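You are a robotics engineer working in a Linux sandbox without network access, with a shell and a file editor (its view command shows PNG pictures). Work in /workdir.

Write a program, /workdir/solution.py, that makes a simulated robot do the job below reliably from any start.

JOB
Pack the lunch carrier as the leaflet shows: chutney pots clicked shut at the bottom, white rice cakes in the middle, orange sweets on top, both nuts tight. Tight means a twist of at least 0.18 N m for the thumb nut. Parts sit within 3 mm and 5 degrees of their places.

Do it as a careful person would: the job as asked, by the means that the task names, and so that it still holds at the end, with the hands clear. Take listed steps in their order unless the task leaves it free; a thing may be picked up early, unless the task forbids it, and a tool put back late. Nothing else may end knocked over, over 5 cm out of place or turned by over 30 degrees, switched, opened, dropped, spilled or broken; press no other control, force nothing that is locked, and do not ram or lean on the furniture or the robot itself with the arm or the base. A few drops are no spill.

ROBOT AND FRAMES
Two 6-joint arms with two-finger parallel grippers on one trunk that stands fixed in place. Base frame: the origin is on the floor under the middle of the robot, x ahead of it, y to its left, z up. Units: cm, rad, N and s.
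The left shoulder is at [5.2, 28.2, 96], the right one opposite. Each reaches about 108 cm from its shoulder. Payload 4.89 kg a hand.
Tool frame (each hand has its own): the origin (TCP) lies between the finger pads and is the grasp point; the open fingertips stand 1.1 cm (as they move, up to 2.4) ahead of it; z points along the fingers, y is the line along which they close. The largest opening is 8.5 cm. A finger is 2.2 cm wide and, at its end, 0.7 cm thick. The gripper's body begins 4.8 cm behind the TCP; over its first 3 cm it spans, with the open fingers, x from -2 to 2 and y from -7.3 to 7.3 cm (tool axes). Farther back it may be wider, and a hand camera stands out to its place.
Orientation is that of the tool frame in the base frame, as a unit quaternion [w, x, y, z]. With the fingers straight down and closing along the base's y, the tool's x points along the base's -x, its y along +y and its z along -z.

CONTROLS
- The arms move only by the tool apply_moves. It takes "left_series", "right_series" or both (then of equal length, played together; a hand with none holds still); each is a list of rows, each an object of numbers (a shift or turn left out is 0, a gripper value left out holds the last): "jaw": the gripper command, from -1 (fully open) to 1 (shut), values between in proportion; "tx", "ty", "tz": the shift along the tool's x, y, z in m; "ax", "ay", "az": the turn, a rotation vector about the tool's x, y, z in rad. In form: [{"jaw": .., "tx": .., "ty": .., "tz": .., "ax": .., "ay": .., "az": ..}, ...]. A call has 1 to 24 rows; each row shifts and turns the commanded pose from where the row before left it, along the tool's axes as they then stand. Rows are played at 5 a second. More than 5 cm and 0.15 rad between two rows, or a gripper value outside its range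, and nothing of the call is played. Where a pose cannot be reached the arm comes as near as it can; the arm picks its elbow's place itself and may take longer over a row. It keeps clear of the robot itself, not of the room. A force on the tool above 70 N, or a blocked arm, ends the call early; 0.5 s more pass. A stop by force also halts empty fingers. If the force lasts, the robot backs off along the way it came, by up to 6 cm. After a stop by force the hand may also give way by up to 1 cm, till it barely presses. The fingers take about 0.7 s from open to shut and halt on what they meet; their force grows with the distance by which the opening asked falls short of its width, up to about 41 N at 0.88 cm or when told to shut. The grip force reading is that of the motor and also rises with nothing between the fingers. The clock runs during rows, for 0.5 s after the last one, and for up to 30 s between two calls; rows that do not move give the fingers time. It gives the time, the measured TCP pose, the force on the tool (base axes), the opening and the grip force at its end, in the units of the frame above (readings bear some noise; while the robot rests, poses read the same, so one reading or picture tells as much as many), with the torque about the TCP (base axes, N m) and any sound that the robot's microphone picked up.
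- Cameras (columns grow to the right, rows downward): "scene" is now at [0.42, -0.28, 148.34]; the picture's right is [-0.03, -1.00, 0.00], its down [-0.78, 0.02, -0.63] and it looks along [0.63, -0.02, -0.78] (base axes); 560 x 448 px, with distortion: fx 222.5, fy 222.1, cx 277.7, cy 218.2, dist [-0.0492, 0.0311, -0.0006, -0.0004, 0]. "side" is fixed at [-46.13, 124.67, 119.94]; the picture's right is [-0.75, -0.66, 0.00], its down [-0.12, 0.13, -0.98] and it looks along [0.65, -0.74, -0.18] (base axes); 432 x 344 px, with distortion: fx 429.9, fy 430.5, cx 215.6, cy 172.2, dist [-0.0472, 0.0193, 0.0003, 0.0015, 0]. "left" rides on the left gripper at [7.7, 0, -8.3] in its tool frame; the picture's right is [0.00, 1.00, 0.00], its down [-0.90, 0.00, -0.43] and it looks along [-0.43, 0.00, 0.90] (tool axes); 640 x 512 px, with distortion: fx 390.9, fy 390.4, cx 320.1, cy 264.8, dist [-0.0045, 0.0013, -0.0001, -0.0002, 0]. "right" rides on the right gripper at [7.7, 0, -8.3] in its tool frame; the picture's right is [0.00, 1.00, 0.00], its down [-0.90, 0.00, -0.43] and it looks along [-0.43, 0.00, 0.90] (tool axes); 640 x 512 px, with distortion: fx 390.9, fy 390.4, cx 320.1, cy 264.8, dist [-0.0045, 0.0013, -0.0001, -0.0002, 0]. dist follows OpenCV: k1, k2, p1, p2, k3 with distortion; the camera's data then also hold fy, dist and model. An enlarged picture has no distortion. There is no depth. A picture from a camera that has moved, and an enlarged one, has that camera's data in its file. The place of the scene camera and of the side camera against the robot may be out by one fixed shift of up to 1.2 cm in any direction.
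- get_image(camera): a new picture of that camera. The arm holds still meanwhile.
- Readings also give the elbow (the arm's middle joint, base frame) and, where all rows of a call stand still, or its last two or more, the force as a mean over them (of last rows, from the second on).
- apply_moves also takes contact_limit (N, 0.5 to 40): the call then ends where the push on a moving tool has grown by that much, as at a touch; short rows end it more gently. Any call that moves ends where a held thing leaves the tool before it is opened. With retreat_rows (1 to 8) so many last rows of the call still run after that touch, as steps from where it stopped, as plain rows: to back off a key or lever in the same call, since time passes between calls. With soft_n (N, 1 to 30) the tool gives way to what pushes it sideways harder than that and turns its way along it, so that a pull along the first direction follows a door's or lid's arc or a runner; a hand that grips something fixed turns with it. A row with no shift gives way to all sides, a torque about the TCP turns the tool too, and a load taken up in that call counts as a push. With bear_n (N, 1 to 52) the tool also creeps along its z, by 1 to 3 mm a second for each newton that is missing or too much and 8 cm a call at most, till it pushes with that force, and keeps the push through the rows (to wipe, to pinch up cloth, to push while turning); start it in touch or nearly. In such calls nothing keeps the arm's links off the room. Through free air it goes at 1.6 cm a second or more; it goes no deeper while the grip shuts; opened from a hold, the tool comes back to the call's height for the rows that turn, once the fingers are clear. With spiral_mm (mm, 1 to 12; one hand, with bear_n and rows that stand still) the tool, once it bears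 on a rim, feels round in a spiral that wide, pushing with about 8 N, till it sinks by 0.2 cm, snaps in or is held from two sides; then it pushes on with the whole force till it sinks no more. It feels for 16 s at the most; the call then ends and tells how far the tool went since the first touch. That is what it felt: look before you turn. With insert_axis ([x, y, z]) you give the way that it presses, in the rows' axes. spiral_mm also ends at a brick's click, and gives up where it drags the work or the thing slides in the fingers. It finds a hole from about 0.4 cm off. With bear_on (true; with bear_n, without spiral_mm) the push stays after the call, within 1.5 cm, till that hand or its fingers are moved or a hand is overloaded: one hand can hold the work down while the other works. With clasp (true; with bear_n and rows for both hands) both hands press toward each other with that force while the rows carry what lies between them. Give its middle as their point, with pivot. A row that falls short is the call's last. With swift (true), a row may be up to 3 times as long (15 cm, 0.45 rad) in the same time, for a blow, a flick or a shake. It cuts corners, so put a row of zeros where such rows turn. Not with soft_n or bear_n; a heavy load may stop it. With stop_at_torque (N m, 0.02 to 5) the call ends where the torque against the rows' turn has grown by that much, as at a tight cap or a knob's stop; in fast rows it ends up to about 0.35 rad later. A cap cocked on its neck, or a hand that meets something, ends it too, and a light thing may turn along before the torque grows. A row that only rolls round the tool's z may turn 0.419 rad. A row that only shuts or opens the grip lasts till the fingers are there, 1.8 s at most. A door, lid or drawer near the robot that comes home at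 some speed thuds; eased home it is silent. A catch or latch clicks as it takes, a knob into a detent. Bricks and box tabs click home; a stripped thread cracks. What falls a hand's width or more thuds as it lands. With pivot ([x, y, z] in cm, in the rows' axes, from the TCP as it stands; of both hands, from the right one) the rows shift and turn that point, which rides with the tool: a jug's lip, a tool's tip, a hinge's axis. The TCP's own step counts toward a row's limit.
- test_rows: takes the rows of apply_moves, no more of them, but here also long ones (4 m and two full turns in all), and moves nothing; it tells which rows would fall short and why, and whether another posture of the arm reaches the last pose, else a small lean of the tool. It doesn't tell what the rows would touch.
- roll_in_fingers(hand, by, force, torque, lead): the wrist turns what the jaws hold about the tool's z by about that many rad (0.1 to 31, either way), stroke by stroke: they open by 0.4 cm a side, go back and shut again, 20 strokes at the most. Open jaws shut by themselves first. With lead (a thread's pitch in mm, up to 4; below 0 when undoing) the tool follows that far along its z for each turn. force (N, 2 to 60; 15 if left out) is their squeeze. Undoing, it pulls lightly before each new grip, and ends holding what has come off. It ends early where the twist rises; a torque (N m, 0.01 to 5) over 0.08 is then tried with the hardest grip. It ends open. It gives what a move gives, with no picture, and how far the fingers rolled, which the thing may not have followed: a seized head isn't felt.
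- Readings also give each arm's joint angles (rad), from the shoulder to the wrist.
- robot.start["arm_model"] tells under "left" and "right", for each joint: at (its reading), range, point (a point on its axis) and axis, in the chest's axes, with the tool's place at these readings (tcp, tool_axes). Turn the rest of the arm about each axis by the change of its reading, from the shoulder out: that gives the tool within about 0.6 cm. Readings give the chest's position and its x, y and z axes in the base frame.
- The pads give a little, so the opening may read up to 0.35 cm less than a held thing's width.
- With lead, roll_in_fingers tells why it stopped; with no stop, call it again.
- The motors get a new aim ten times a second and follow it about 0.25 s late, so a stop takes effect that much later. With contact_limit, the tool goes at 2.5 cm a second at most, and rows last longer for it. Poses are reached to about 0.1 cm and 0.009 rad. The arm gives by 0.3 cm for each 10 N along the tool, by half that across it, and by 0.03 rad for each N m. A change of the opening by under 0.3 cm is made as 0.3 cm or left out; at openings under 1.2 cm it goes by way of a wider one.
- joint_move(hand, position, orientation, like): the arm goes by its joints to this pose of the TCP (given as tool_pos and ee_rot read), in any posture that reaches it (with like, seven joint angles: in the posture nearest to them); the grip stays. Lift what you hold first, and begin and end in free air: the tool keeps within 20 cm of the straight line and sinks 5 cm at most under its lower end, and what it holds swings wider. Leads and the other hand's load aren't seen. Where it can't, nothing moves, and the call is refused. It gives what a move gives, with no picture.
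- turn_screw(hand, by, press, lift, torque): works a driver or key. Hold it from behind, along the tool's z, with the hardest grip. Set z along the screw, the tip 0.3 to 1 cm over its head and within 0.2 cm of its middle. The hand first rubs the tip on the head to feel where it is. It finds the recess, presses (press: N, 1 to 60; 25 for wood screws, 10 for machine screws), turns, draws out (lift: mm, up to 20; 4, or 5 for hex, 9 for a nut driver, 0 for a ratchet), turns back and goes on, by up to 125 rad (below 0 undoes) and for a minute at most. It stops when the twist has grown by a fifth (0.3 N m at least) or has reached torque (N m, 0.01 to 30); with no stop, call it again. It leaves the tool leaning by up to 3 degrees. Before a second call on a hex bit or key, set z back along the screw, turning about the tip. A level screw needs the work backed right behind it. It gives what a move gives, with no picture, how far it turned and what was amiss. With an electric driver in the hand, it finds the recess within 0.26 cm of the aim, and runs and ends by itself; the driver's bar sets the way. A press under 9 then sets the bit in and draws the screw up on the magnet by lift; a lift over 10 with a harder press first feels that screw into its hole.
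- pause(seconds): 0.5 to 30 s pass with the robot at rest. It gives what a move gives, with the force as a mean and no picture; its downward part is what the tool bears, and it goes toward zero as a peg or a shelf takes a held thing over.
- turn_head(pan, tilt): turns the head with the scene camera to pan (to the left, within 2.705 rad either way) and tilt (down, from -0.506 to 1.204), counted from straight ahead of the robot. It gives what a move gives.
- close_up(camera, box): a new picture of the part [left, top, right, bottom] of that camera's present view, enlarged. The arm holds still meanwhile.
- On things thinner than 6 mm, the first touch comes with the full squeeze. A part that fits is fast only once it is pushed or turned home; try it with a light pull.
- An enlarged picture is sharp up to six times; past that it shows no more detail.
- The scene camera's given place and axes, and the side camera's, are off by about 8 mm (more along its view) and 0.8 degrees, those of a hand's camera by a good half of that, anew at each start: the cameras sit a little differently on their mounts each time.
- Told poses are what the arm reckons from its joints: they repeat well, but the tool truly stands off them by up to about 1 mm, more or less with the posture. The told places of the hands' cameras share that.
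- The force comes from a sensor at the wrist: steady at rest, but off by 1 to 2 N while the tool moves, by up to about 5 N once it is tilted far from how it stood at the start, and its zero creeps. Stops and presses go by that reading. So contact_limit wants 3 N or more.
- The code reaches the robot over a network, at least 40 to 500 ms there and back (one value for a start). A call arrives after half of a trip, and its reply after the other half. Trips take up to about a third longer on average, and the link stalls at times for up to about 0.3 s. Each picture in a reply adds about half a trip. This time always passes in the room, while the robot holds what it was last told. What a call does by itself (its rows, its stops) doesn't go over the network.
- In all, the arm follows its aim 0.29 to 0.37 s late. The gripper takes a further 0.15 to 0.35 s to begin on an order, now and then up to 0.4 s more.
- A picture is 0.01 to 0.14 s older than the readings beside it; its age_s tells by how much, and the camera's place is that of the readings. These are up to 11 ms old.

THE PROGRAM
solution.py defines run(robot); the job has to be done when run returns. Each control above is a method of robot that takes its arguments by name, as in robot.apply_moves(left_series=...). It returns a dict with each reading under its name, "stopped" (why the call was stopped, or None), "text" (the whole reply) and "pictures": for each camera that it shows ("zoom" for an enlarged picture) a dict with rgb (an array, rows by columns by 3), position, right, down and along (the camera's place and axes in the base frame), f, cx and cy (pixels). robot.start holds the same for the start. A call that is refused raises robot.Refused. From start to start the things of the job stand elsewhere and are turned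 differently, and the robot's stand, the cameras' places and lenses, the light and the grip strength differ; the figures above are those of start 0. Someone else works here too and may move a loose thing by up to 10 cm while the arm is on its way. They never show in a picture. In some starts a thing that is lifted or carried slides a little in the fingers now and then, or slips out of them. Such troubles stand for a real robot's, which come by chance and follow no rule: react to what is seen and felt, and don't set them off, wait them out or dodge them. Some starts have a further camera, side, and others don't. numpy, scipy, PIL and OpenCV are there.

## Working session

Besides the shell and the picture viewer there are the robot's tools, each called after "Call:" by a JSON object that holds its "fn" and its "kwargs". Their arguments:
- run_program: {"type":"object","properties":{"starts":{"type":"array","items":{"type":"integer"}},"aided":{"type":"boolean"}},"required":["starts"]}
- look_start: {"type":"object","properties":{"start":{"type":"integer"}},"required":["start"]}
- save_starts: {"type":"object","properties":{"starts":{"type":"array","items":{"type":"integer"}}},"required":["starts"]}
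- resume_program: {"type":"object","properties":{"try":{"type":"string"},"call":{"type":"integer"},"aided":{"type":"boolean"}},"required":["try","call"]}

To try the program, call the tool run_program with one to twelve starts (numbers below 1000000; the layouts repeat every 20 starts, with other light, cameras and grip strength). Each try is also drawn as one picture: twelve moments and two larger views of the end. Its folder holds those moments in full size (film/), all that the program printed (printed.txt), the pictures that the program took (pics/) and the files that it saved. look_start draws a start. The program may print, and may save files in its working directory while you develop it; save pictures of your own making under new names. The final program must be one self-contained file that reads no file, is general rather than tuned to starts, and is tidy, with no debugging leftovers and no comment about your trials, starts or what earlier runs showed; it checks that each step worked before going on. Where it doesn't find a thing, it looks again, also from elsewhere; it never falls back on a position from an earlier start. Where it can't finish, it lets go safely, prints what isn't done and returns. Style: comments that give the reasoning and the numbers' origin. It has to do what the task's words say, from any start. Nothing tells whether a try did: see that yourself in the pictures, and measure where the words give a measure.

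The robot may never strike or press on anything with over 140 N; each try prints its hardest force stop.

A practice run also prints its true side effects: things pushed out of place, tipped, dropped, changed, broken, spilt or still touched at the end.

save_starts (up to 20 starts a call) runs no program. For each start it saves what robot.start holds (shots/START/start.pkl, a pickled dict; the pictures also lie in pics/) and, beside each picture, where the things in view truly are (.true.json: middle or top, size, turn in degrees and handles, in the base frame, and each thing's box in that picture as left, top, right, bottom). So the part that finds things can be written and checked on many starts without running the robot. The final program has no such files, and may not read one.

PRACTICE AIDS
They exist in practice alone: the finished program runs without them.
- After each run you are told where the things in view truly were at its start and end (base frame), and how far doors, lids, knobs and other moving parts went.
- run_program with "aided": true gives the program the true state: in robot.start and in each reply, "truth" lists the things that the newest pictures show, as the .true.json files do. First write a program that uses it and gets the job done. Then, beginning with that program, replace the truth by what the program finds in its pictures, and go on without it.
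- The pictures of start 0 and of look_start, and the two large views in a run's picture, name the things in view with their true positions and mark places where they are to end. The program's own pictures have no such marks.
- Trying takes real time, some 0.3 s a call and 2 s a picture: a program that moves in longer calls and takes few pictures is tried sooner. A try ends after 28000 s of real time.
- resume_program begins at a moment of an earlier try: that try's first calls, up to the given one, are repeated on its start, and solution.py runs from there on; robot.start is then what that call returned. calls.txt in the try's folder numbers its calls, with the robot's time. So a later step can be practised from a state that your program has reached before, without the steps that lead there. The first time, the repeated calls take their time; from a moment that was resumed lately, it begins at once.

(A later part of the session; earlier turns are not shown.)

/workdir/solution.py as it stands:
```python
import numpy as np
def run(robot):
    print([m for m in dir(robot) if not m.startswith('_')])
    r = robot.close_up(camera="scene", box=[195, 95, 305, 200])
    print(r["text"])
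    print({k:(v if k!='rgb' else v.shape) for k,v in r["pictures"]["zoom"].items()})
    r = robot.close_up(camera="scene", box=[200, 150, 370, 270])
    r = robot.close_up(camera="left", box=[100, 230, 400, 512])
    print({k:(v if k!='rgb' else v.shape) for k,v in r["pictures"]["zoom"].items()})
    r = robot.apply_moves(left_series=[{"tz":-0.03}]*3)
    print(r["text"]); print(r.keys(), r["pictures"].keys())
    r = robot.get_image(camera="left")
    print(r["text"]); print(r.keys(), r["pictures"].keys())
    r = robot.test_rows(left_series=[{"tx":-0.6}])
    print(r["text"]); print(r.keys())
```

View /workdir/runs/002_start0/pics/001_zoom.png

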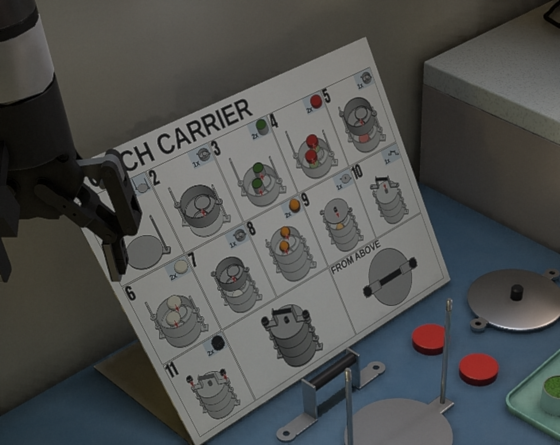

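View /workdir/runs/002_start0/pics/002_zoom.png

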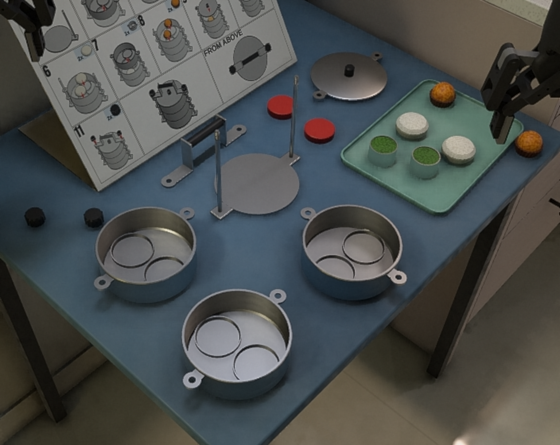

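View /workdir/runs/002_start0/film.png

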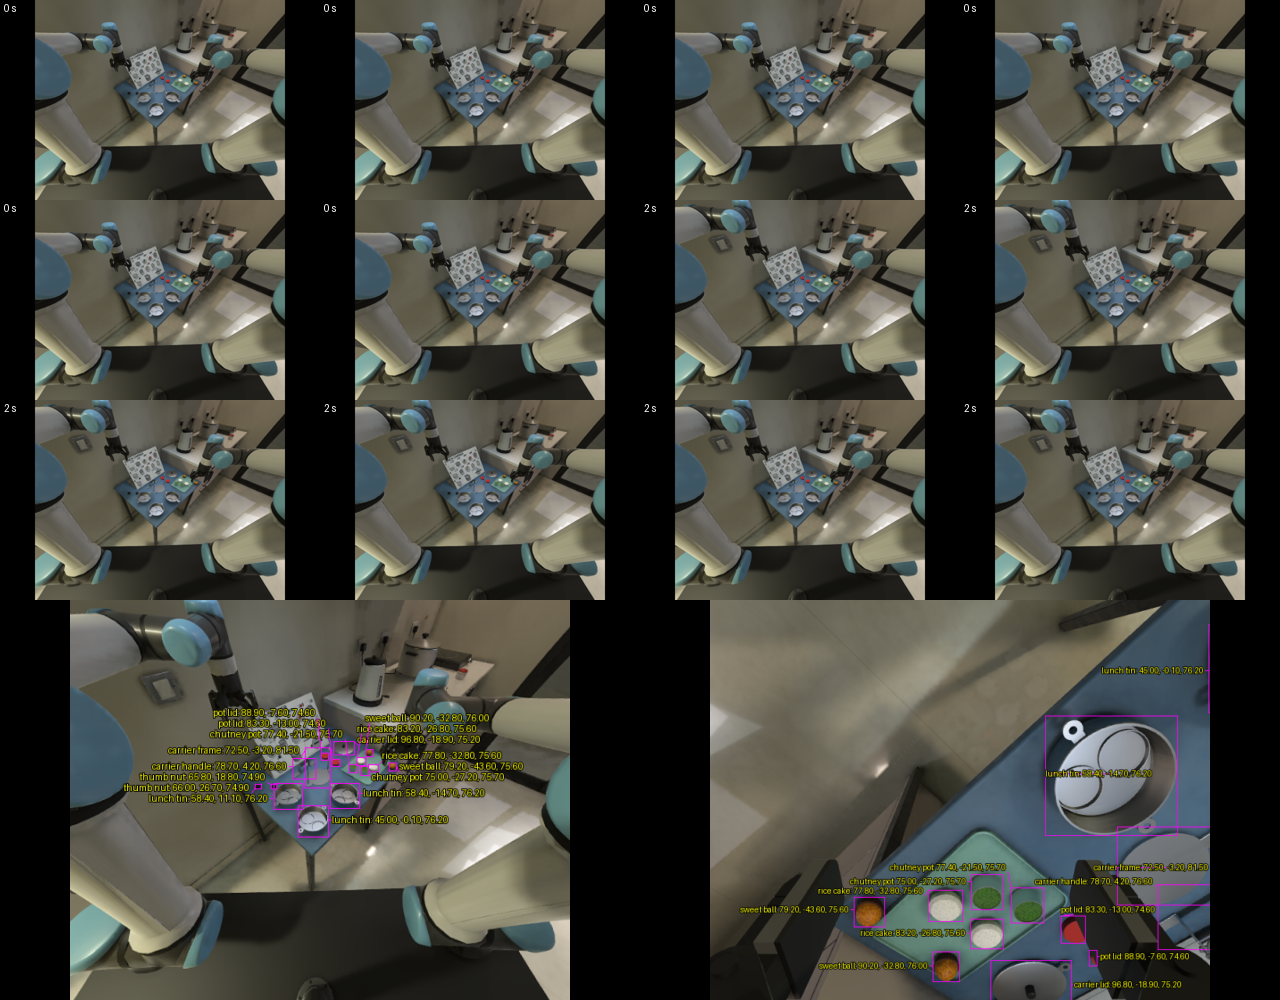

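```bash
cd /workdir; mkdir -p dev; cat > dev/base0.py <<'EOF'
import numpy as np, pickle
from scipy.spatial.transform import Rotation as Rot

def down(yaw, tilt=0.0):
    """tool pointing down; yaw 0: camera on the robot's side, looking along +x. tilt>0 leans the fingers forward"""
    R0 = np.array([[-1,0,0],[0,1,0],[0,0,-1.0]])
    return Rot.from_euler('z', yaw).as_matrix() @ Rot.from_euler('y', -tilt).as_matrix() @ R0

class Bot:
    def __init__(s, robot):
        s.r = robot; s.last = robot.start
    def note(s, r):
        if 'left_tool_pos' in r: s.last = r
        return r
    def pose(s, h):
        q = s.last[h+'_ee_rot']
        return np.array(s.last[h+'_tool_pos']), Rot.from_quat([q[1],q[2],q[3],q[0]]).as_matrix()
    def rows(s, p0, R0, p1, R1, step=4.0, astep=0.14, jaw=None):
        rv = Rot.from_matrix(R0.T@R1).as_rotvec()
        n = int(max(1, np.ceil(np.linalg.norm(p1-p0)/step), np.ceil(np.linalg.norm(rv)/astep)))
        out=[]; R=R0
        for i in range(n):
            t = R.T@(p1-p0)/n/100
            row = dict(tx=t[0],ty=t[1],tz=t[2],ax=rv[0]/n,ay=rv[1]/n,az=rv[2]/n)
            if jaw is not None: row['jaw']=jaw
            out.append({k:float(v) for k,v in row.items()})
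            R = R@Rot.from_rotvec(rv/n).as_matrix()
        return out
    def go(s, h, p=None, R=None, step=4.0, jaw=None, astep=0.14, **kw):
        p0,R0 = s.pose(h)
        p = p0 if p is None else np.array(p,float); R = R0 if R is None else R
        rows = s.rows(p0,R0,p,R,step,astep,jaw=jaw)
        for i in range(0,len(rows),24):
            r = s.note(s.r.apply_moves(**{h+'_series':rows[i:i+24]}, **kw))
            if r['stopped']:
                print('stopped', r['stopped']); break
        return r
    def play(s,h,rows,**kw):
        return s.note(s.r.apply_moves(**{h+'_series':rows}, **kw))
    def show(s,h,tag=''):
        r=s.last
        std={'stopped','text','time','truth','pictures','chest position','chest axes','head pan, tilt'}
        extra={k:v for k,v in r.items() if k not in std and not k.startswith('left_') and not k.startswith('right_') and 'joints allow' not in k}
        print(tag, 't',r['time'], r[h+'_tool_pos'], r[h+'_ee_rot'], 'F', r[h+'_ft_force'], 'M', r[h+'_moment'], 'w', r[h+'_grip_width'], 'g', r[h+'_gripper_force'], r['stopped'] or '', extra or '')
    def zoom_at(s, cam, P, half):
        pic = s.r.get_image(camera=cam)['pictures'][cam]
        out=[]
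        for p in np.atleast_2d(P):
            d = p-pic['position']; z = d@pic['along']
            u = pic['cx']+pic['f']*(d@pic['right'])/z; v = pic['cy']+pic['f']*(d@pic['down'])/z
            hw = pic['f']*half/z
            H,W=pic['rgb'].shape[:2]
            box=[max(0,u-hw*1.25),max(0,v-hw),min(W,u+hw*1.25),min(H,v+hw)]
            try: out.append(s.r.close_up(camera=cam, box=[int(b) for b in box])['pictures']['zoom'])
            except s.r.Refused as e: print('refused', e, box)
        return out
    def view(s, h, target, yaw, tilt, dist):
        R = down(yaw, tilt)
        along = R@np.array([-0.43,0,0.903])
        cam = np.array(target)-along*dist
        p = cam - R@np.array([7.7,0,-8.3])
        r = s.go(h,p,R); s.show(h,'view')
        return r

def things(truth, name):
    T = truth['things'] if isinstance(truth,dict) and 'things' in truth else truth
    return [t for t in T if t['name']==name]
EOF
cat dev/base0.py > solution.py; cat >> solution.py <<'EOF'
def run(robot):
    b=Bot(robot)
    print(type(robot.start['truth']), str(robot.start['truth'])[:600])
    b.go('left',[50,45,112])
    b.go('right',[54,-31,106])
    b.view('right',[89,12,86],np.radians(45),np.radians(30),36)
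    robot.get_image(camera='right')
    for v in (60,190,320):
        for u in (60,190,320,450):
            robot.close_up(camera='right',box=[u-10,v-5,u+165,v+135])
EOF
```

```text
(no output)
```

Call:
{"fn": "run_program", "kwargs": {"starts": [0], "aided": true}}

```text
start 0: the program ran to its end; ended at 9 s after 16 calls; force stops 0; side effects: none; picture: runs/003_start0/film.png
truly, at the start (base frame, cm): carrier frame middle [72.5, -3.2, 81.5], turned -44.0 degrees; lunch tin middle [58.4, -14.7, 76.2], turned 44.0 degrees; lunch tin middle [45.0, -0.1, 76.2], turned -42.0 degrees; lunch tin middle [58.4, 11.1, 76.2], turned -41.0 degrees; carrier lid middle [96.8, -18.9, 75.2], turned -46.0 degrees; carrier handle middle [78.7, 4.2, 76.6], turned -43.0 degrees; chutney pot middle [75.0, -27.2, 75.7], turned -43.0 degrees; rice cake middle [77.8, -32.8, 75.6], turned 138.0 degrees; sweet ball middle [79.2, -43.6, 75.6], turned 32.0 degrees; chutney pot middle [77.4, -21.5, 75.7], turned 138.0 degrees; rice cake middle [83.2, -26.8, 75.6], turned 138.0 degrees; sweet ball middle [90.2, -32.8, 76.0], turned -122.0 degrees; pot lid middle [83.3, -13.0, 74.6], turned 128.0 degrees; thumb nut middle [66.0, 26.7, 74.9], turned -93.0 degrees; pot lid middle [88.9, -7.6, 74.6], turned 161.0 degrees; thumb nut middle [65.8, 18.8, 74.9], turned 71.0 degrees
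truly, at the end (base frame, cm): carrier frame middle [72.5, -3.2, 81.5], turned -44.0 degrees; lunch tin middle [58.4, -14.7, 76.2], turned 44.0 degrees; lunch tin middle [45.0, -0.1, 76.2], turned -42.0 degrees; lunch tin middle [58.4, 11.1, 76.2], turned -41.0 degrees; carrier lid middle [96.8, -18.9, 75.2], turned -46.0 degrees; carrier handle middle [78.7, 4.2, 76.6], turned -43.0 degrees; chutney pot middle [75.0, -27.2, 75.7], turned -43.0 degrees; rice cake middle [77.8, -32.8, 75.6], turned 138.0 degrees; sweet ball middle [79.2, -43.6, 75.6], turned 32.0 degrees; chutney pot middle [77.4, -21.5, 75.7], turned 138.0 degrees; rice cake middle [83.2, -26.8, 75.6], turned 138.0 degrees; sweet ball middle [90.2, -32.8, 76.0], turned -122.0 degrees; pot lid middle [83.3, -13.0, 74.6], turned 128.0 degrees; thumb nut middle [66.0, 26.7, 74.9], turned -93.0 degrees; pot lid middle [88.9, -7.6, 74.6], turned 161.0 degrees; thumb nut middle [65.8, 18.8, 74.9], turned 71.0 degrees
<class 'list'> [{'name': 'carrier frame', 'centre': [72.5, -3.2, 81.5], 'size': [16.8, 12.0, 14.9], 'yaw': -44.0, 'tilt': 0, 'foot_top_z': [74.0, 88.9]}, {'name': 'lunch tin', 'centre': [58.4, -14.7, 76.2], 'size': [16.8, 12.4, 4.4], 'yaw': 44.0, 'tilt': 0, 'foot_top_z': [74.0, 78.4]}, {'name': 'lunch tin', 'centre': [45.0, -0.1, 76.2], 'size': [16.8, 12.4, 4.4], 'yaw': -42.0, 'tilt': 0, 'foot_top_z': [74.0, 78.4]}, {'name': 'lunch tin', 'centre': [58.4, 11.1, 76.2], 'size': [16.8, 12.4, 4.4], 'yaw': -41.0, 'tilt': 0, 'foot_top_z': [74.0, 78.4]}, {'name': 'carrier lid', 'centre': [96.8, -18.9, 75.2], 'size':
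view t 6.0 [75.57, -1.22, 103.13] [0.239, -0.37, 0.892, 0.098] F [-1.3, -0.6, 0.1] M [0.07, -0.14, -0.04] w 8.51 g 0.0
```

```bash
cd /workdir; cat > dev/mont.py <<'EOF'
import sys
from PIL import Image, ImageDraw
# usage: mont.py out cols scale rot files...
out,cols,scale,rot=sys.argv[1],int(sys.argv[2]),float(sys.argv[3]),int(sys.argv[4])
fs=sys.argv[5:]
ims=[Image.open(f).convert('RGB').rotate(rot) for f in fs]
w=int(max(i.width for i in ims)*scale);h=int(max(i.height for i in ims)*scale)
rows=(len(ims)+cols-1)//cols
W=Image.new('RGB',(cols*w,rows*h))
for k,(f,i) in enumerate(zip(fs,ims)):
    i=i.resize((int(i.width*scale),int(i.height*scale)),Image.LANCZOS)
    ImageDraw.Draw(i).text((3,3),'/'.join(f.split('/')[-3::2]),fill=(255,255,0))
    W.paste(i,((k%cols)*w,(k//cols)*h))
W.save(out)
EOF
ls runs/003_start0/pics/*.png; python3 dev/mont.py tmp/m.png 4 0.78 180 $(ls -r runs/003_start0/pics/*zoom.png)
```

```text
runs/003_start0/pics/000_left.png
runs/003_start0/pics/000_right.png
runs/003_start0/pics/000_scene.png
runs/003_start0/pics/000_side.png
runs/003_start0/pics/005_right.png
runs/003_start0/pics/006_zoom.png
runs/003_start0/pics/007_zoom.png
runs/003_start0/pics/008_zoom.png
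runs/003_start0/pics/009_zoom.png
runs/003_start0/pics/010_zoom.png
runs/003_start0/pics/011_zoom.png
runs/003_start0/pics/012_zoom.png
runs/003_start0/pics/013_zoom.png
runs/003_start0/pics/014_zoom.png
runs/003_start0/pics/015_zoom.png
runs/003_start0/pics/016_zoom.png
runs/003_start0/pics/017_zoom.png
```

View /workdir/tmp/m.png

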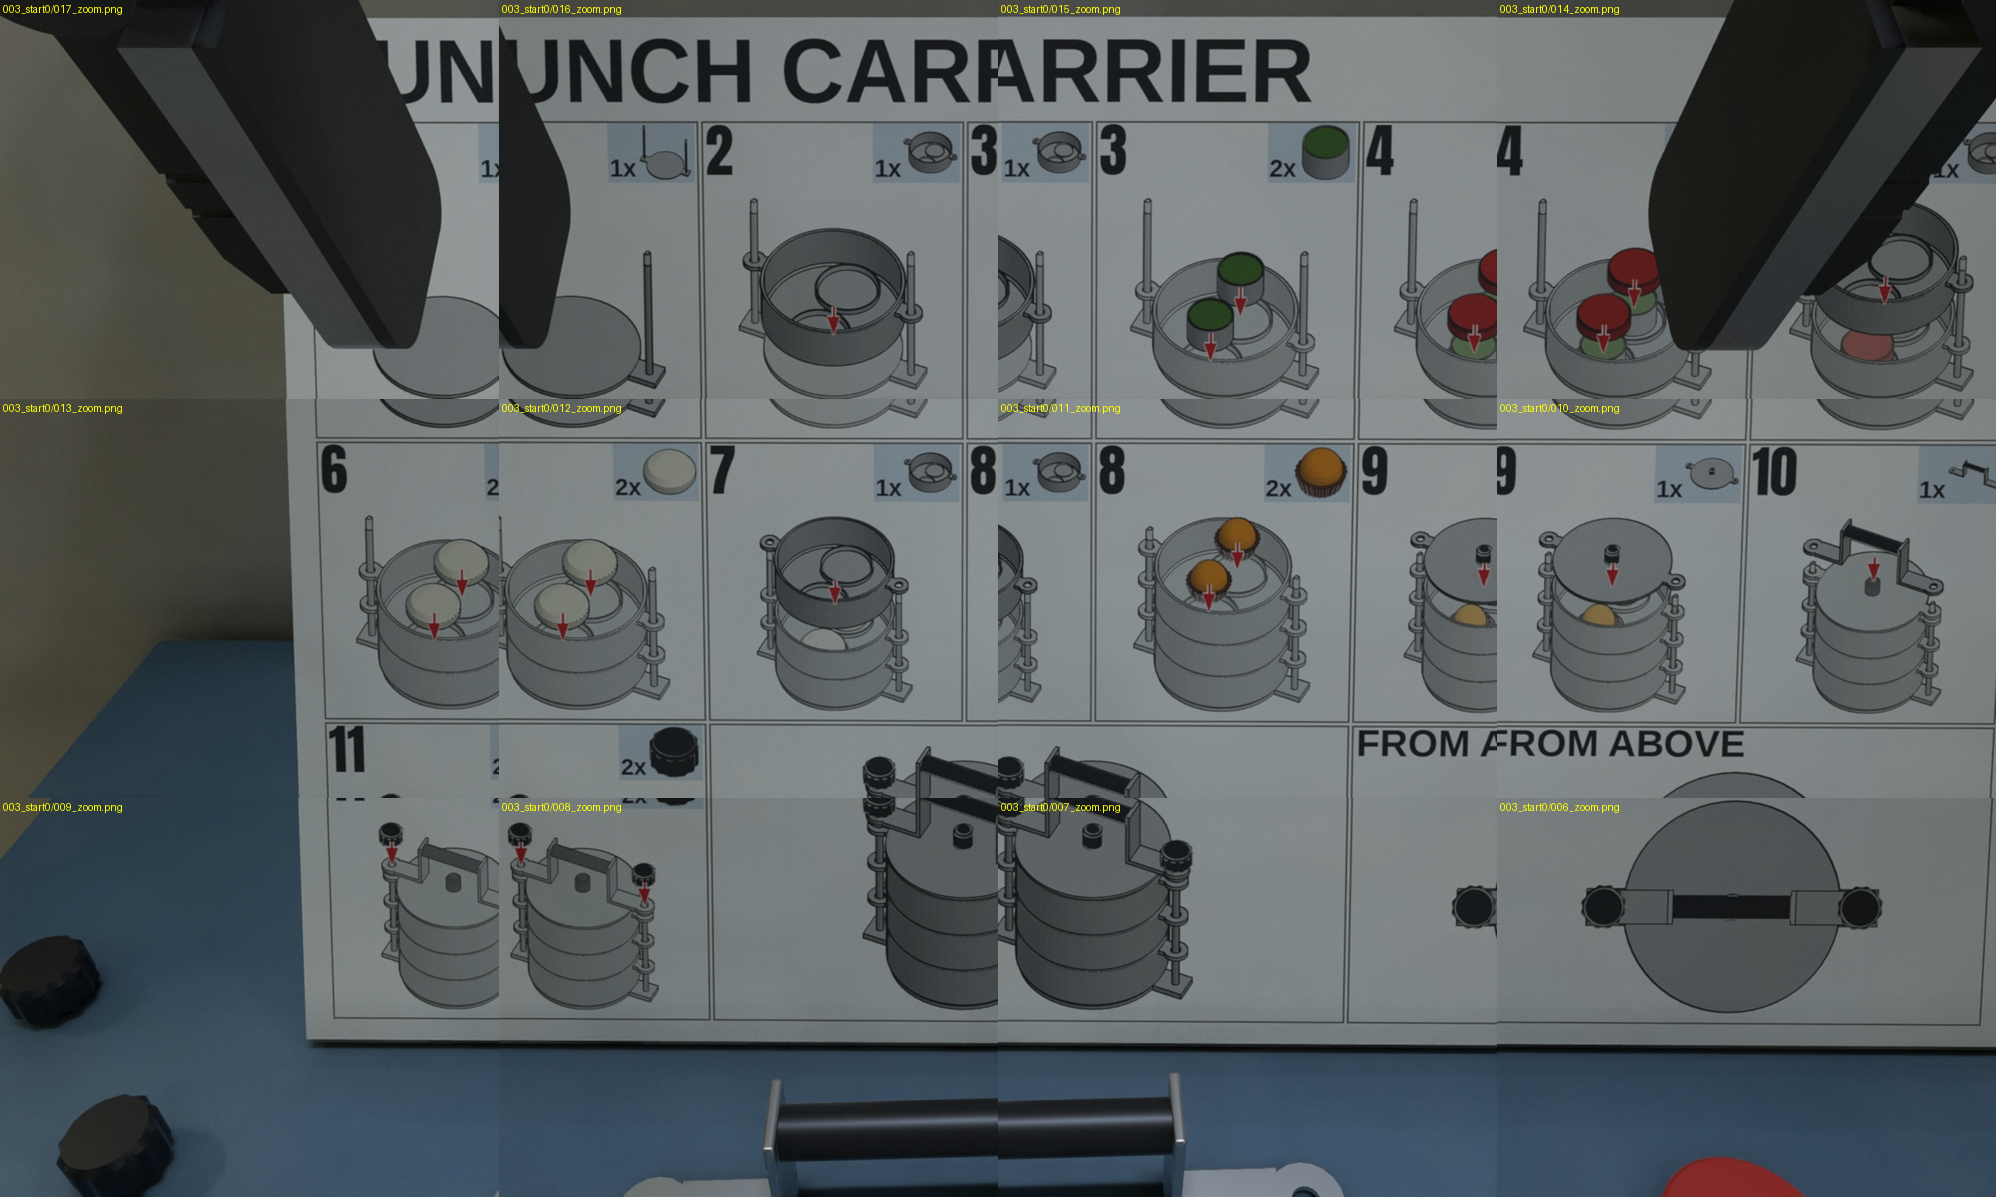

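```bash
cd /workdir; cat dev/base0.py > solution.py; cat >> solution.py <<'EOF'
def run(robot):
    b=Bot(robot)
    d=np.radians
    b.go('left',[45,55,112])
    b.go('right',[54,-31,106])
    F=np.array([72.5,-3.2,0]); u=np.array([np.cos(d(-44)),np.sin(d(-44)),0]); Z=np.array([0,0,1.])
    # frame from the front, flat
    b.view('right',F+Z*84,d(45),d(30),30)
    b.zoom_at('right',[F+7.3*u+Z*88,F-7.3*u+Z*88],2.5)
    b.zoom_at('right',[F+7.3*u+Z*75,F-7.3*u+Z*75,[78.7,4.2,77],[78.7,4.2,75]-7.3*u,[83.3,-13,74.6]],3.5)
    # tin from the side
    b.view('right',[58.4,11.1,76],d(45),d(35),28)
    T=np.array([58.4,11.1,0]); ut=np.array([np.cos(d(-41)),np.sin(d(-41)),0])
    b.zoom_at('right',[T+Z*76],7.5)
    b.zoom_at('right',[T+Z*76.5+7*ut,[65.8,18.8,75],[66,26.7,75]],3)
    # tin from above
    b.view('right',[58.4,11.1,76],d(45),d(-25.5),30)
    b.zoom_at('right',[T+Z*78],7.5)
    b.zoom_at('right',[T+Z*78+7*ut],2.5)
    b.go('right',[55,-20,105],down(0))
    b.view('right',[79,-28,75],d(-45),d(30),25)
    b.zoom_at('right',[[75,-27.2,75.7],[77.8,-32.8,75.6],[79.2,-43.6,75.6],[90.2,-32.8,76]],3.2)
    b.go('right',[75,-25,105],down(0))
    b.view('right',[96.8,-18.9,75],d(20),d(30),28)
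    L=np.array([96.8,-18.9,75]);ul=np.array([np.cos(d(-46)),np.sin(d(-46)),0])
    b.zoom_at('right',[L],7.5)
    b.zoom_at('right',[L,L+7*ul,L-7*ul],2.5)
    b.view('right',[96.8,-18.9,75],d(20),d(0),25)
    b.zoom_at('right',[L],7.5)
EOF
```

```text
(no output)
```

Call:
{"fn": "run_program", "kwargs": {"starts": [0], "aided": true}}

```text
start 0: the program ran to its end; ended at 29 s after 42 calls; force stops 0; side effects: none; picture: runs/004_start0/film.png
truly, at the start (base frame, cm): carrier frame middle [72.5, -3.2, 81.5], turned -44.0 degrees; lunch tin middle [58.4, -14.7, 76.2], turned 44.0 degrees; lunch tin middle [45.0, -0.1, 76.2], turned -42.0 degrees; lunch tin middle [58.4, 11.1, 76.2], turned -41.0 degrees; carrier lid middle [96.8, -18.9, 75.2], turned -46.0 degrees; carrier handle middle [78.7, 4.2, 76.6], turned -43.0 degrees; chutney pot middle [75.0, -27.2, 75.7], turned -43.0 degrees; rice cake middle [77.8, -32.8, 75.6], turned 138.0 degrees; sweet ball middle [79.2, -43.6, 75.6], turned 32.0 degrees; chutney pot middle [77.4, -21.5, 75.7], turned 138.0 degrees; rice cake middle [83.2, -26.8, 75.6], turned 138.0 degrees; sweet ball middle [90.2, -32.8, 76.0], turned -122.0 degrees; pot lid middle [83.3, -13.0, 74.6], turned 128.0 degrees; thumb nut middle [66.0, 26.7, 74.9], turned -93.0 degrees; pot lid middle [88.9, -7.6, 74.6], turned 161.0 degrees; thumb nut middle [65.8, 18.8, 74.9], turned 71.0 degrees
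truly, at the end (base frame, cm): carrier frame middle [72.5, -3.2, 81.5], turned -44.0 degrees; lunch tin middle [58.4, -14.7, 76.2], turned 44.0 degrees; lunch tin middle [45.0, -0.1, 76.2], turned -42.0 degrees; lunch tin middle [58.4, 11.1, 76.2], turned -41.0 degrees; carrier lid middle [96.8, -18.9, 75.2], turned -46.0 degrees; carrier handle middle [78.7, 4.2, 76.6], turned -43.0 degrees; chutney pot middle [75.0, -27.2, 75.7], turned -43.0 degrees; rice cake middle [77.8, -32.8, 75.6], turned 138.0 degrees; sweet ball middle [79.2, -43.6, 75.6], turned 32.0 degrees; chutney pot middle [77.4, -21.5, 75.7], turned 138.0 degrees; rice cake middle [83.2, -26.8, 75.6], turned 138.0 degrees; sweet ball middle [90.2, -32.8, 76.0], turned -122.0 degrees; pot lid middle [83.3, -13.0, 74.6], turned 128.0 degrees; thumb nut middle [66.0, 26.7, 74.9], turned -93.0 degrees; pot lid middle [88.9, -7.6, 74.6], turned 161.0 degrees; thumb nut middle [65.8, 18.8, 74.9], turned 71.0 degrees
view t 6.1 [62.58, -12.98, 97.73] [0.239, -0.372, 0.892, 0.097] F [-0.8, -0.4, -0.6] M [0.1, -0.11, -0.01] w 8.51 g 0.0  
view t 10.0 [49.12, 1.75, 87.48] [0.278, -0.363, 0.882, 0.116] F [-0.6, -0.5, -0.4] M [0.1, -0.08, 0.01] w 8.51 g 0.0  
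view t 13.7 [60.44, 13.28, 95.11] [-0.191, -0.375, 0.904, -0.078] F [0.3, 0.4, -1.0] M [-0.08, 0.1, -0.02] w 8.51 g 0.0  {'right hand out of reach, approached as far as the arm can': 'row 8 (row 8: the arm is stretched; short by 0.5 cm and 0.017 rad)'}
view t 19.4 [72.1, -21.1, 85.87] [0.237, 0.371, 0.893, -0.099] F [0.0, 0.5, 0.0] M [-0.06, 0.03, -0.04] w 8.51 g 0.0  
view t 24.5 [85.19, -23.01, 87.5] [0.253, -0.164, 0.952, 0.045] F [-0.7, -0.1, -0.2] M [0.03, -0.09, -0.01] w 8.51 g 0.1  
view t 28.2 [94.03, -19.95, 89.3] [0.001, -0.176, 0.984, 0.0] F [-0.3, -0.2, -0.2] M [0.05, -0.02, -0.01] w 8.51 g 0.1
```

```bash
cd /workdir; fs=($(ls runs/004_start0/pics/*zoom.png)); echo ${#fs[@]}; python3 dev/mont.py tmp/m.png 4 0.78 180 ${fs[@]:0:12}; python3 dev/mont.py tmp/m2.png 4 0.78 180 ${fs[@]:12}
```

```text
22
```

View /workdir/tmp/m.png

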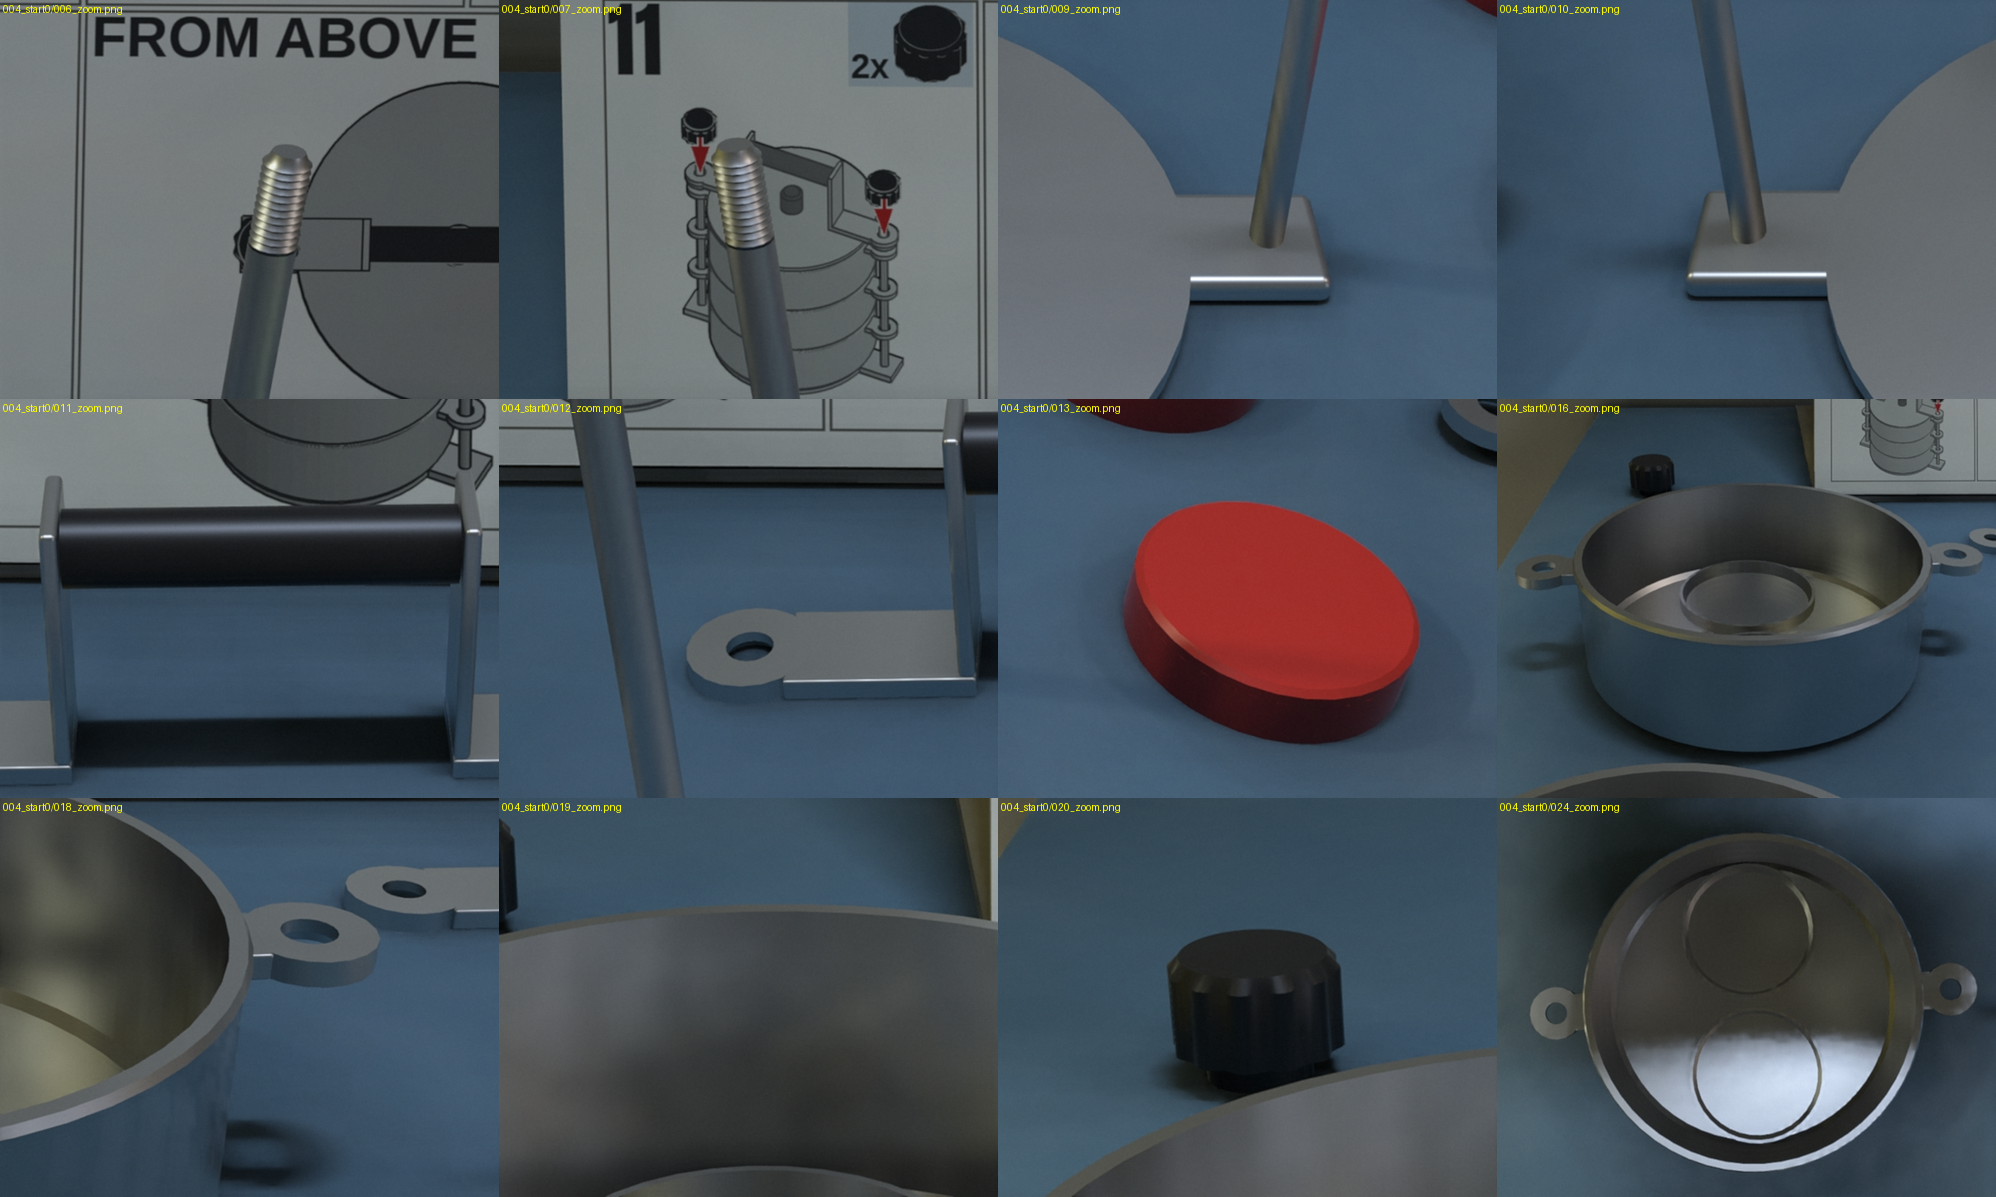

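View /workdir/tmp/m2.png

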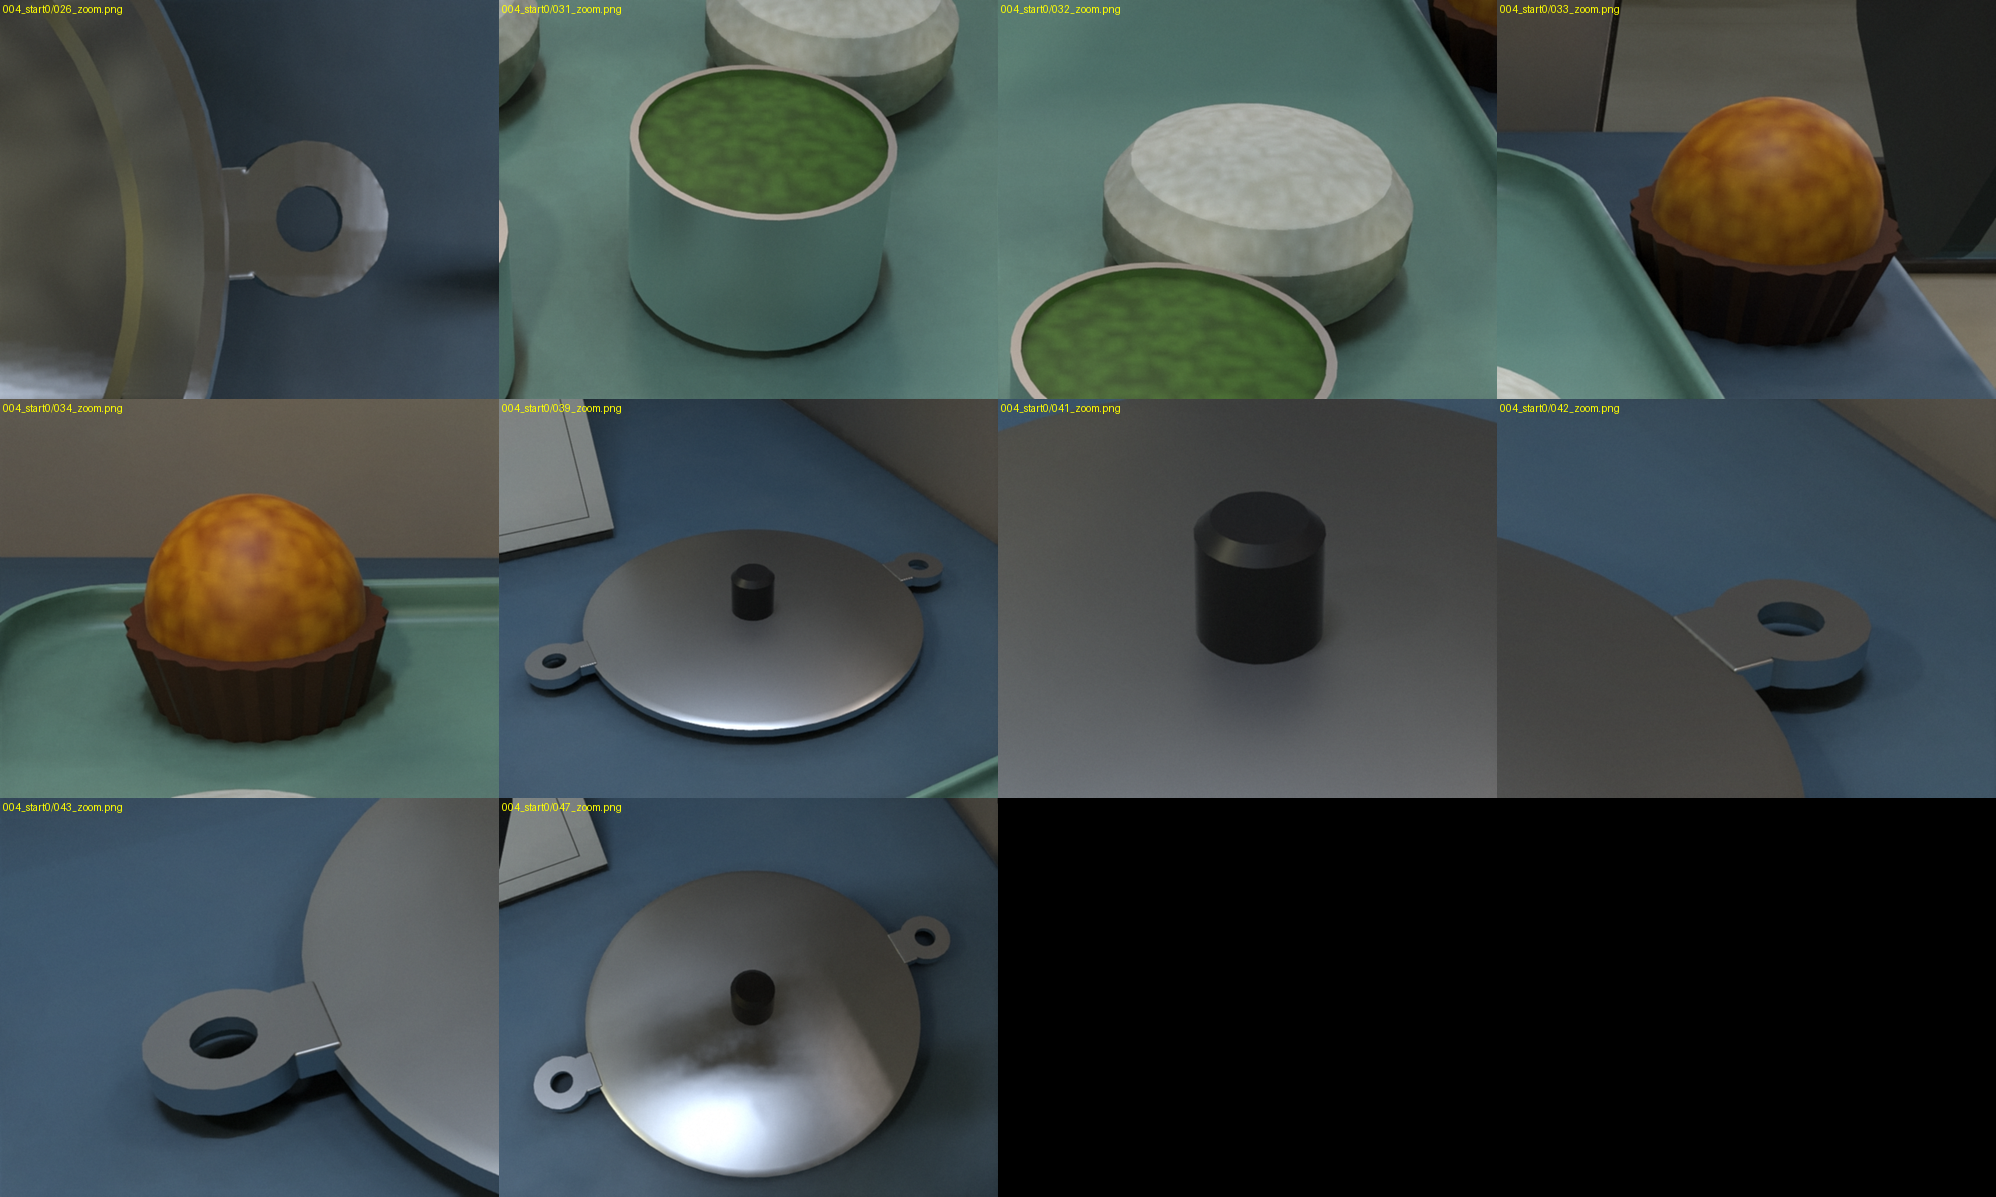

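```bash
cd /workdir; cat dev/base0.py > solution.py; cat >> solution.py <<'EOF'
def run(robot):
    b=Bot(robot)
    d=np.radians
    b.go('left',[40,55,112])
    b.go('right',[40,-55,112])
    robot.get_image(camera='scene')
    robot.close_up(camera='scene',box=[170,95,400,285])
    def shot(t,yaw,tilt,dist):
        b.view('right',t,d(yaw),d(tilt),dist); b.play('right',[{}]); robot.get_image(camera='right')
    T=[58.4,-14.7,77]
    for yaw,tilt,dist in [(-150,0,28),(-90,0,28),(-30,-15,30),(0,20,28),(30,0,26),(90,0,28),(150,0,30),(60,-25,28),(0,0,40)]:
        shot(T,yaw,tilt,dist)
    F=[74,-1,80]
    for yaw,tilt,dist in [(45,0,30),(45,20,32),(0,0,30),(-45,0,32),(90,0,30),(135,0,32)]:
        shot(F,yaw,tilt,dist)
    b.go('right',[70,-25,100],down(0))
    G=[80,-26,76]
    for yaw,tilt,dist in [(90,0,28),(0,0,28),(0,20,30),(-90,0,30)]:
        shot(G,yaw,tilt,dist)
    L=[94,-17,75]
    for yaw,tilt,dist in [(-30,0,28),(20,15,30),(70,0,28),(120,0,28)]:
        shot(L,yaw,tilt,dist)
    b.go('right',[50,-10,105],down(0))
    # the gripper itself
    for yaw in (0,90):
        b.go('right',[45,-5,105],down(d(yaw)))
        for jaw in (-1,-0.2,1):
            b.play('right',[{'jaw':jaw}]); b.show('right','jaw %s'%jaw)
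            b.zoom_at('scene',[[45,-5,112]],14)
            if yaw==0: robot.get_image(camera='right')
    for yaw in (-55,35):
        b.go('right',[45,-5,105],down(d(yaw)))
        b.go('left',[20,75,90])
        for jaw in (-1,-0.2,1):
            b.play('right',[{'jaw':jaw}]); b.show('right','jaw %s'%jaw)
            b.zoom_at('side',[[45,-5,113]],13)
EOF
```

```text
(no output)
```

Call:
{"fn": "run_program", "kwargs": {"starts": [0], "aided": true}}

```text
start 0: the program ran to its end; ended at 137 s after 120 calls; force stops 1, the hardest at 100 N; side effects: none; picture: runs/005_start0/film.png
truly, at the start (base frame, cm): carrier frame middle [72.5, -3.2, 81.5], turned -44.0 degrees; lunch tin middle [58.4, -14.7, 76.2], turned 44.0 degrees; lunch tin middle [45.0, -0.1, 76.2], turned -42.0 degrees; lunch tin middle [58.4, 11.1, 76.2], turned -41.0 degrees; carrier lid middle [96.8, -18.9, 75.2], turned -46.0 degrees; carrier handle middle [78.7, 4.2, 76.6], turned -43.0 degrees; chutney pot middle [75.0, -27.2, 75.7], turned -43.0 degrees; rice cake middle [77.8, -32.8, 75.6], turned 138.0 degrees; sweet ball middle [79.2, -43.6, 75.6], turned 32.0 degrees; chutney pot middle [77.4, -21.5, 75.7], turned 138.0 degrees; rice cake middle [83.2, -26.8, 75.6], turned 138.0 degrees; sweet ball middle [90.2, -32.8, 76.0], turned -122.0 degrees; pot lid middle [83.3, -13.0, 74.6], turned 128.0 degrees; thumb nut middle [66.0, 26.7, 74.9], turned -93.0 degrees; pot lid middle [88.9, -7.6, 74.6], turned 161.0 degrees; thumb nut middle [65.8, 18.8, 74.9], turned 71.0 degrees
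truly, at the end (base frame, cm): carrier frame middle [72.5, -3.2, 81.5], turned -44.0 degrees; lunch tin middle [58.4, -14.7, 76.2], turned 44.0 degrees; lunch tin middle [45.0, -0.1, 76.2], turned -42.0 degrees; lunch tin middle [58.4, 11.1, 76.2], turned -41.0 degrees; carrier lid middle [96.8, -18.9, 75.2], turned -46.0 degrees; carrier handle middle [78.7, 4.2, 76.6], turned -43.0 degrees; chutney pot middle [75.0, -27.2, 75.7], turned -43.0 degrees; rice cake middle [77.8, -32.8, 75.6], turned 138.0 degrees; sweet ball middle [79.2, -43.6, 75.6], turned 32.0 degrees; chutney pot middle [77.4, -21.5, 75.7], turned 138.0 degrees; rice cake middle [83.2, -26.8, 75.6], turned 138.0 degrees; sweet ball middle [90.2, -32.8, 76.0], turned -122.0 degrees; pot lid middle [83.3, -13.0, 74.6], turned 128.0 degrees; thumb nut middle [66.0, 26.7, 74.9], turned -93.0 degrees; pot lid middle [88.9, -7.6, 74.6], turned 161.0 degrees; thumb nut middle [65.8, 18.8, 74.9], turned 71.0 degrees
81.4 [90.16, -14.86, 92.04] [0.0, 0.261, 0.965, 0.001] F [0.1, -0.1, 0.3] M [0.04, 0.04, 0.0] w 8.51 g 0.0  
view t 84.6 [84.66, -20.41, 91.81] [0.129, -0.175, 0.976, 0.022] F [-0.5, -0.5, 0.0] M [0.08, -0.05, 0.0] w 8.51 g 0.1  
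view t 88.1 [92.52, -21.14, 91.97] [0.002, -0.573, 0.82, 0.0] F [0.2, 0.2, 0.2] M [0.0, 0.05, -0.01] w 8.51 g 0.0  
view t 90.8 [93.88, -21.0, 91.98] [-0.003, 0.716, -0.698, 0.002] F [-0.3, 0.4, -0.3] M [-0.02, -0.04, 0.01] w 8.51 g 0.0  {'right hand out of reach, approached as far as the arm can': 'row 4 (row 4: joint 3 at its end (1 is at the shoulder); short by 0.7 cm and 0.122 rad)'}
jaw -1 t 97.2 [45.03, -5.01, 105.02] [0.0, 0.0, 1.0, -0.001] F [0.1, 0.0, -0.1] M [0.03, 0.02, -0.03] w 8.51 g 0.1  
jaw -0.2 t 99.4 [45.03, -5.01, 105.02] [0.0, 0.0, 1.0, -0.001] F [0.1, 0.0, -0.1] M [0.03, 0.02, -0.03] w 5.12 g 0.0  
jaw 1 t 101.6 [45.03, -5.01, 105.02] [0.0, 0.0, 1.0, -0.001] F [0.3, 0.2, -0.4] M [0.01, 0.05, -0.03] w 0.0 g 32.5  
jaw -1 t 107.1 [45.01, -5.04, 105.03] [-0.001, 0.71, -0.705, -0.003] F [-0.1, 0.1, 0.4] M [0.0, -0.01, -0.01] w 8.51 g 0.0  
jaw -0.2 t 109.0 [45.01, -5.04, 105.03] [-0.001, 0.71, -0.705, -0.003] F [0.3, 0.5, 0.0] M [-0.04, 0.05, 0.0] w 5.12 g 0.0  
jaw 1 t 111.2 [45.01, -5.04, 105.03] [-0.001, 0.71, -0.705, -0.003] F [-0.2, 0.2, 0.0] M [-0.01, -0.03, 0.0] w 0.0 g 31.3  
stopped stopped in row 9 (left hand): the force on the tool passed its limit at 100 N (the readings are from after the stop); the commanded pose is now the measured one
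jaw -1 t 120.7 [45.05, -5.03, 105.02] [0.001, 0.464, 0.886, 0.0] F [0.5, 0.6, 0.1] M [-0.07, 0.07, 0.0] w 8.51 g 0.0  {'stops so far': '1, the hardest at 100 N'}
jaw -0.2 t 122.5 [45.05, -5.03, 105.01] [0.001, 0.464, 0.886, 0.0] F [0.4, -0.3, 0.0] M [0.06, 0.05, 0.0] w 5.12 g 0.0  {'stops so far': '1, the hardest at 100 N'}
jaw 1 t 124.6 [45.05, -5.04, 105.01] [0.001, 0.464, 0.886, 0.0] F [0.5, 0.1, 0.2] M [0.01, 0.07, 0.0] w 0.0 g 32.9  {'stops so far': '1, the hardest at 100 N'}
jaw -1 t 131.9 [45.05, -5.02, 105.02] [0.0, -0.301, 0.954, 0.002] F [-0.3, 0.4, -0.1] M [-0.04, -0.01, 0.0] w 8.51 g 0.0  {'stops so far': '1, the hardest at 100 N'}
jaw -0.2 t 133.8 [45.0, -5.03, 104.99] [-0.001, -0.301, 0.954, 0.003] F [0.3, 0.4, 0.0] M [-0.04, 0.07, 0.0] w 5.12 g 0.0  {'stops so far': '1, the hardest at 100 N'}
jaw 1 t 136.1 [45.0, -5.02, 104.98] [-0.003, -0.301, 0.954, 0.0] F [0.6, 0.3, -0.2] M [-0.03, 0.11, 0.01] w 0.0 g 32.4  {'stops so far': '1, the hardest at 100 N'}
```

```bash
cd /workdir; fs=($(ls runs/005_start0/pics/*right.png)); echo ${#fs[@]}; python3 dev/mont.py tmp/m.png 6 0.5 0 ${fs[@]:1:26}; python3 dev/mont.py tmp/m2.png 4 0.8 0 runs/005_start0/pics/*zoom.png
```

```text
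27
```

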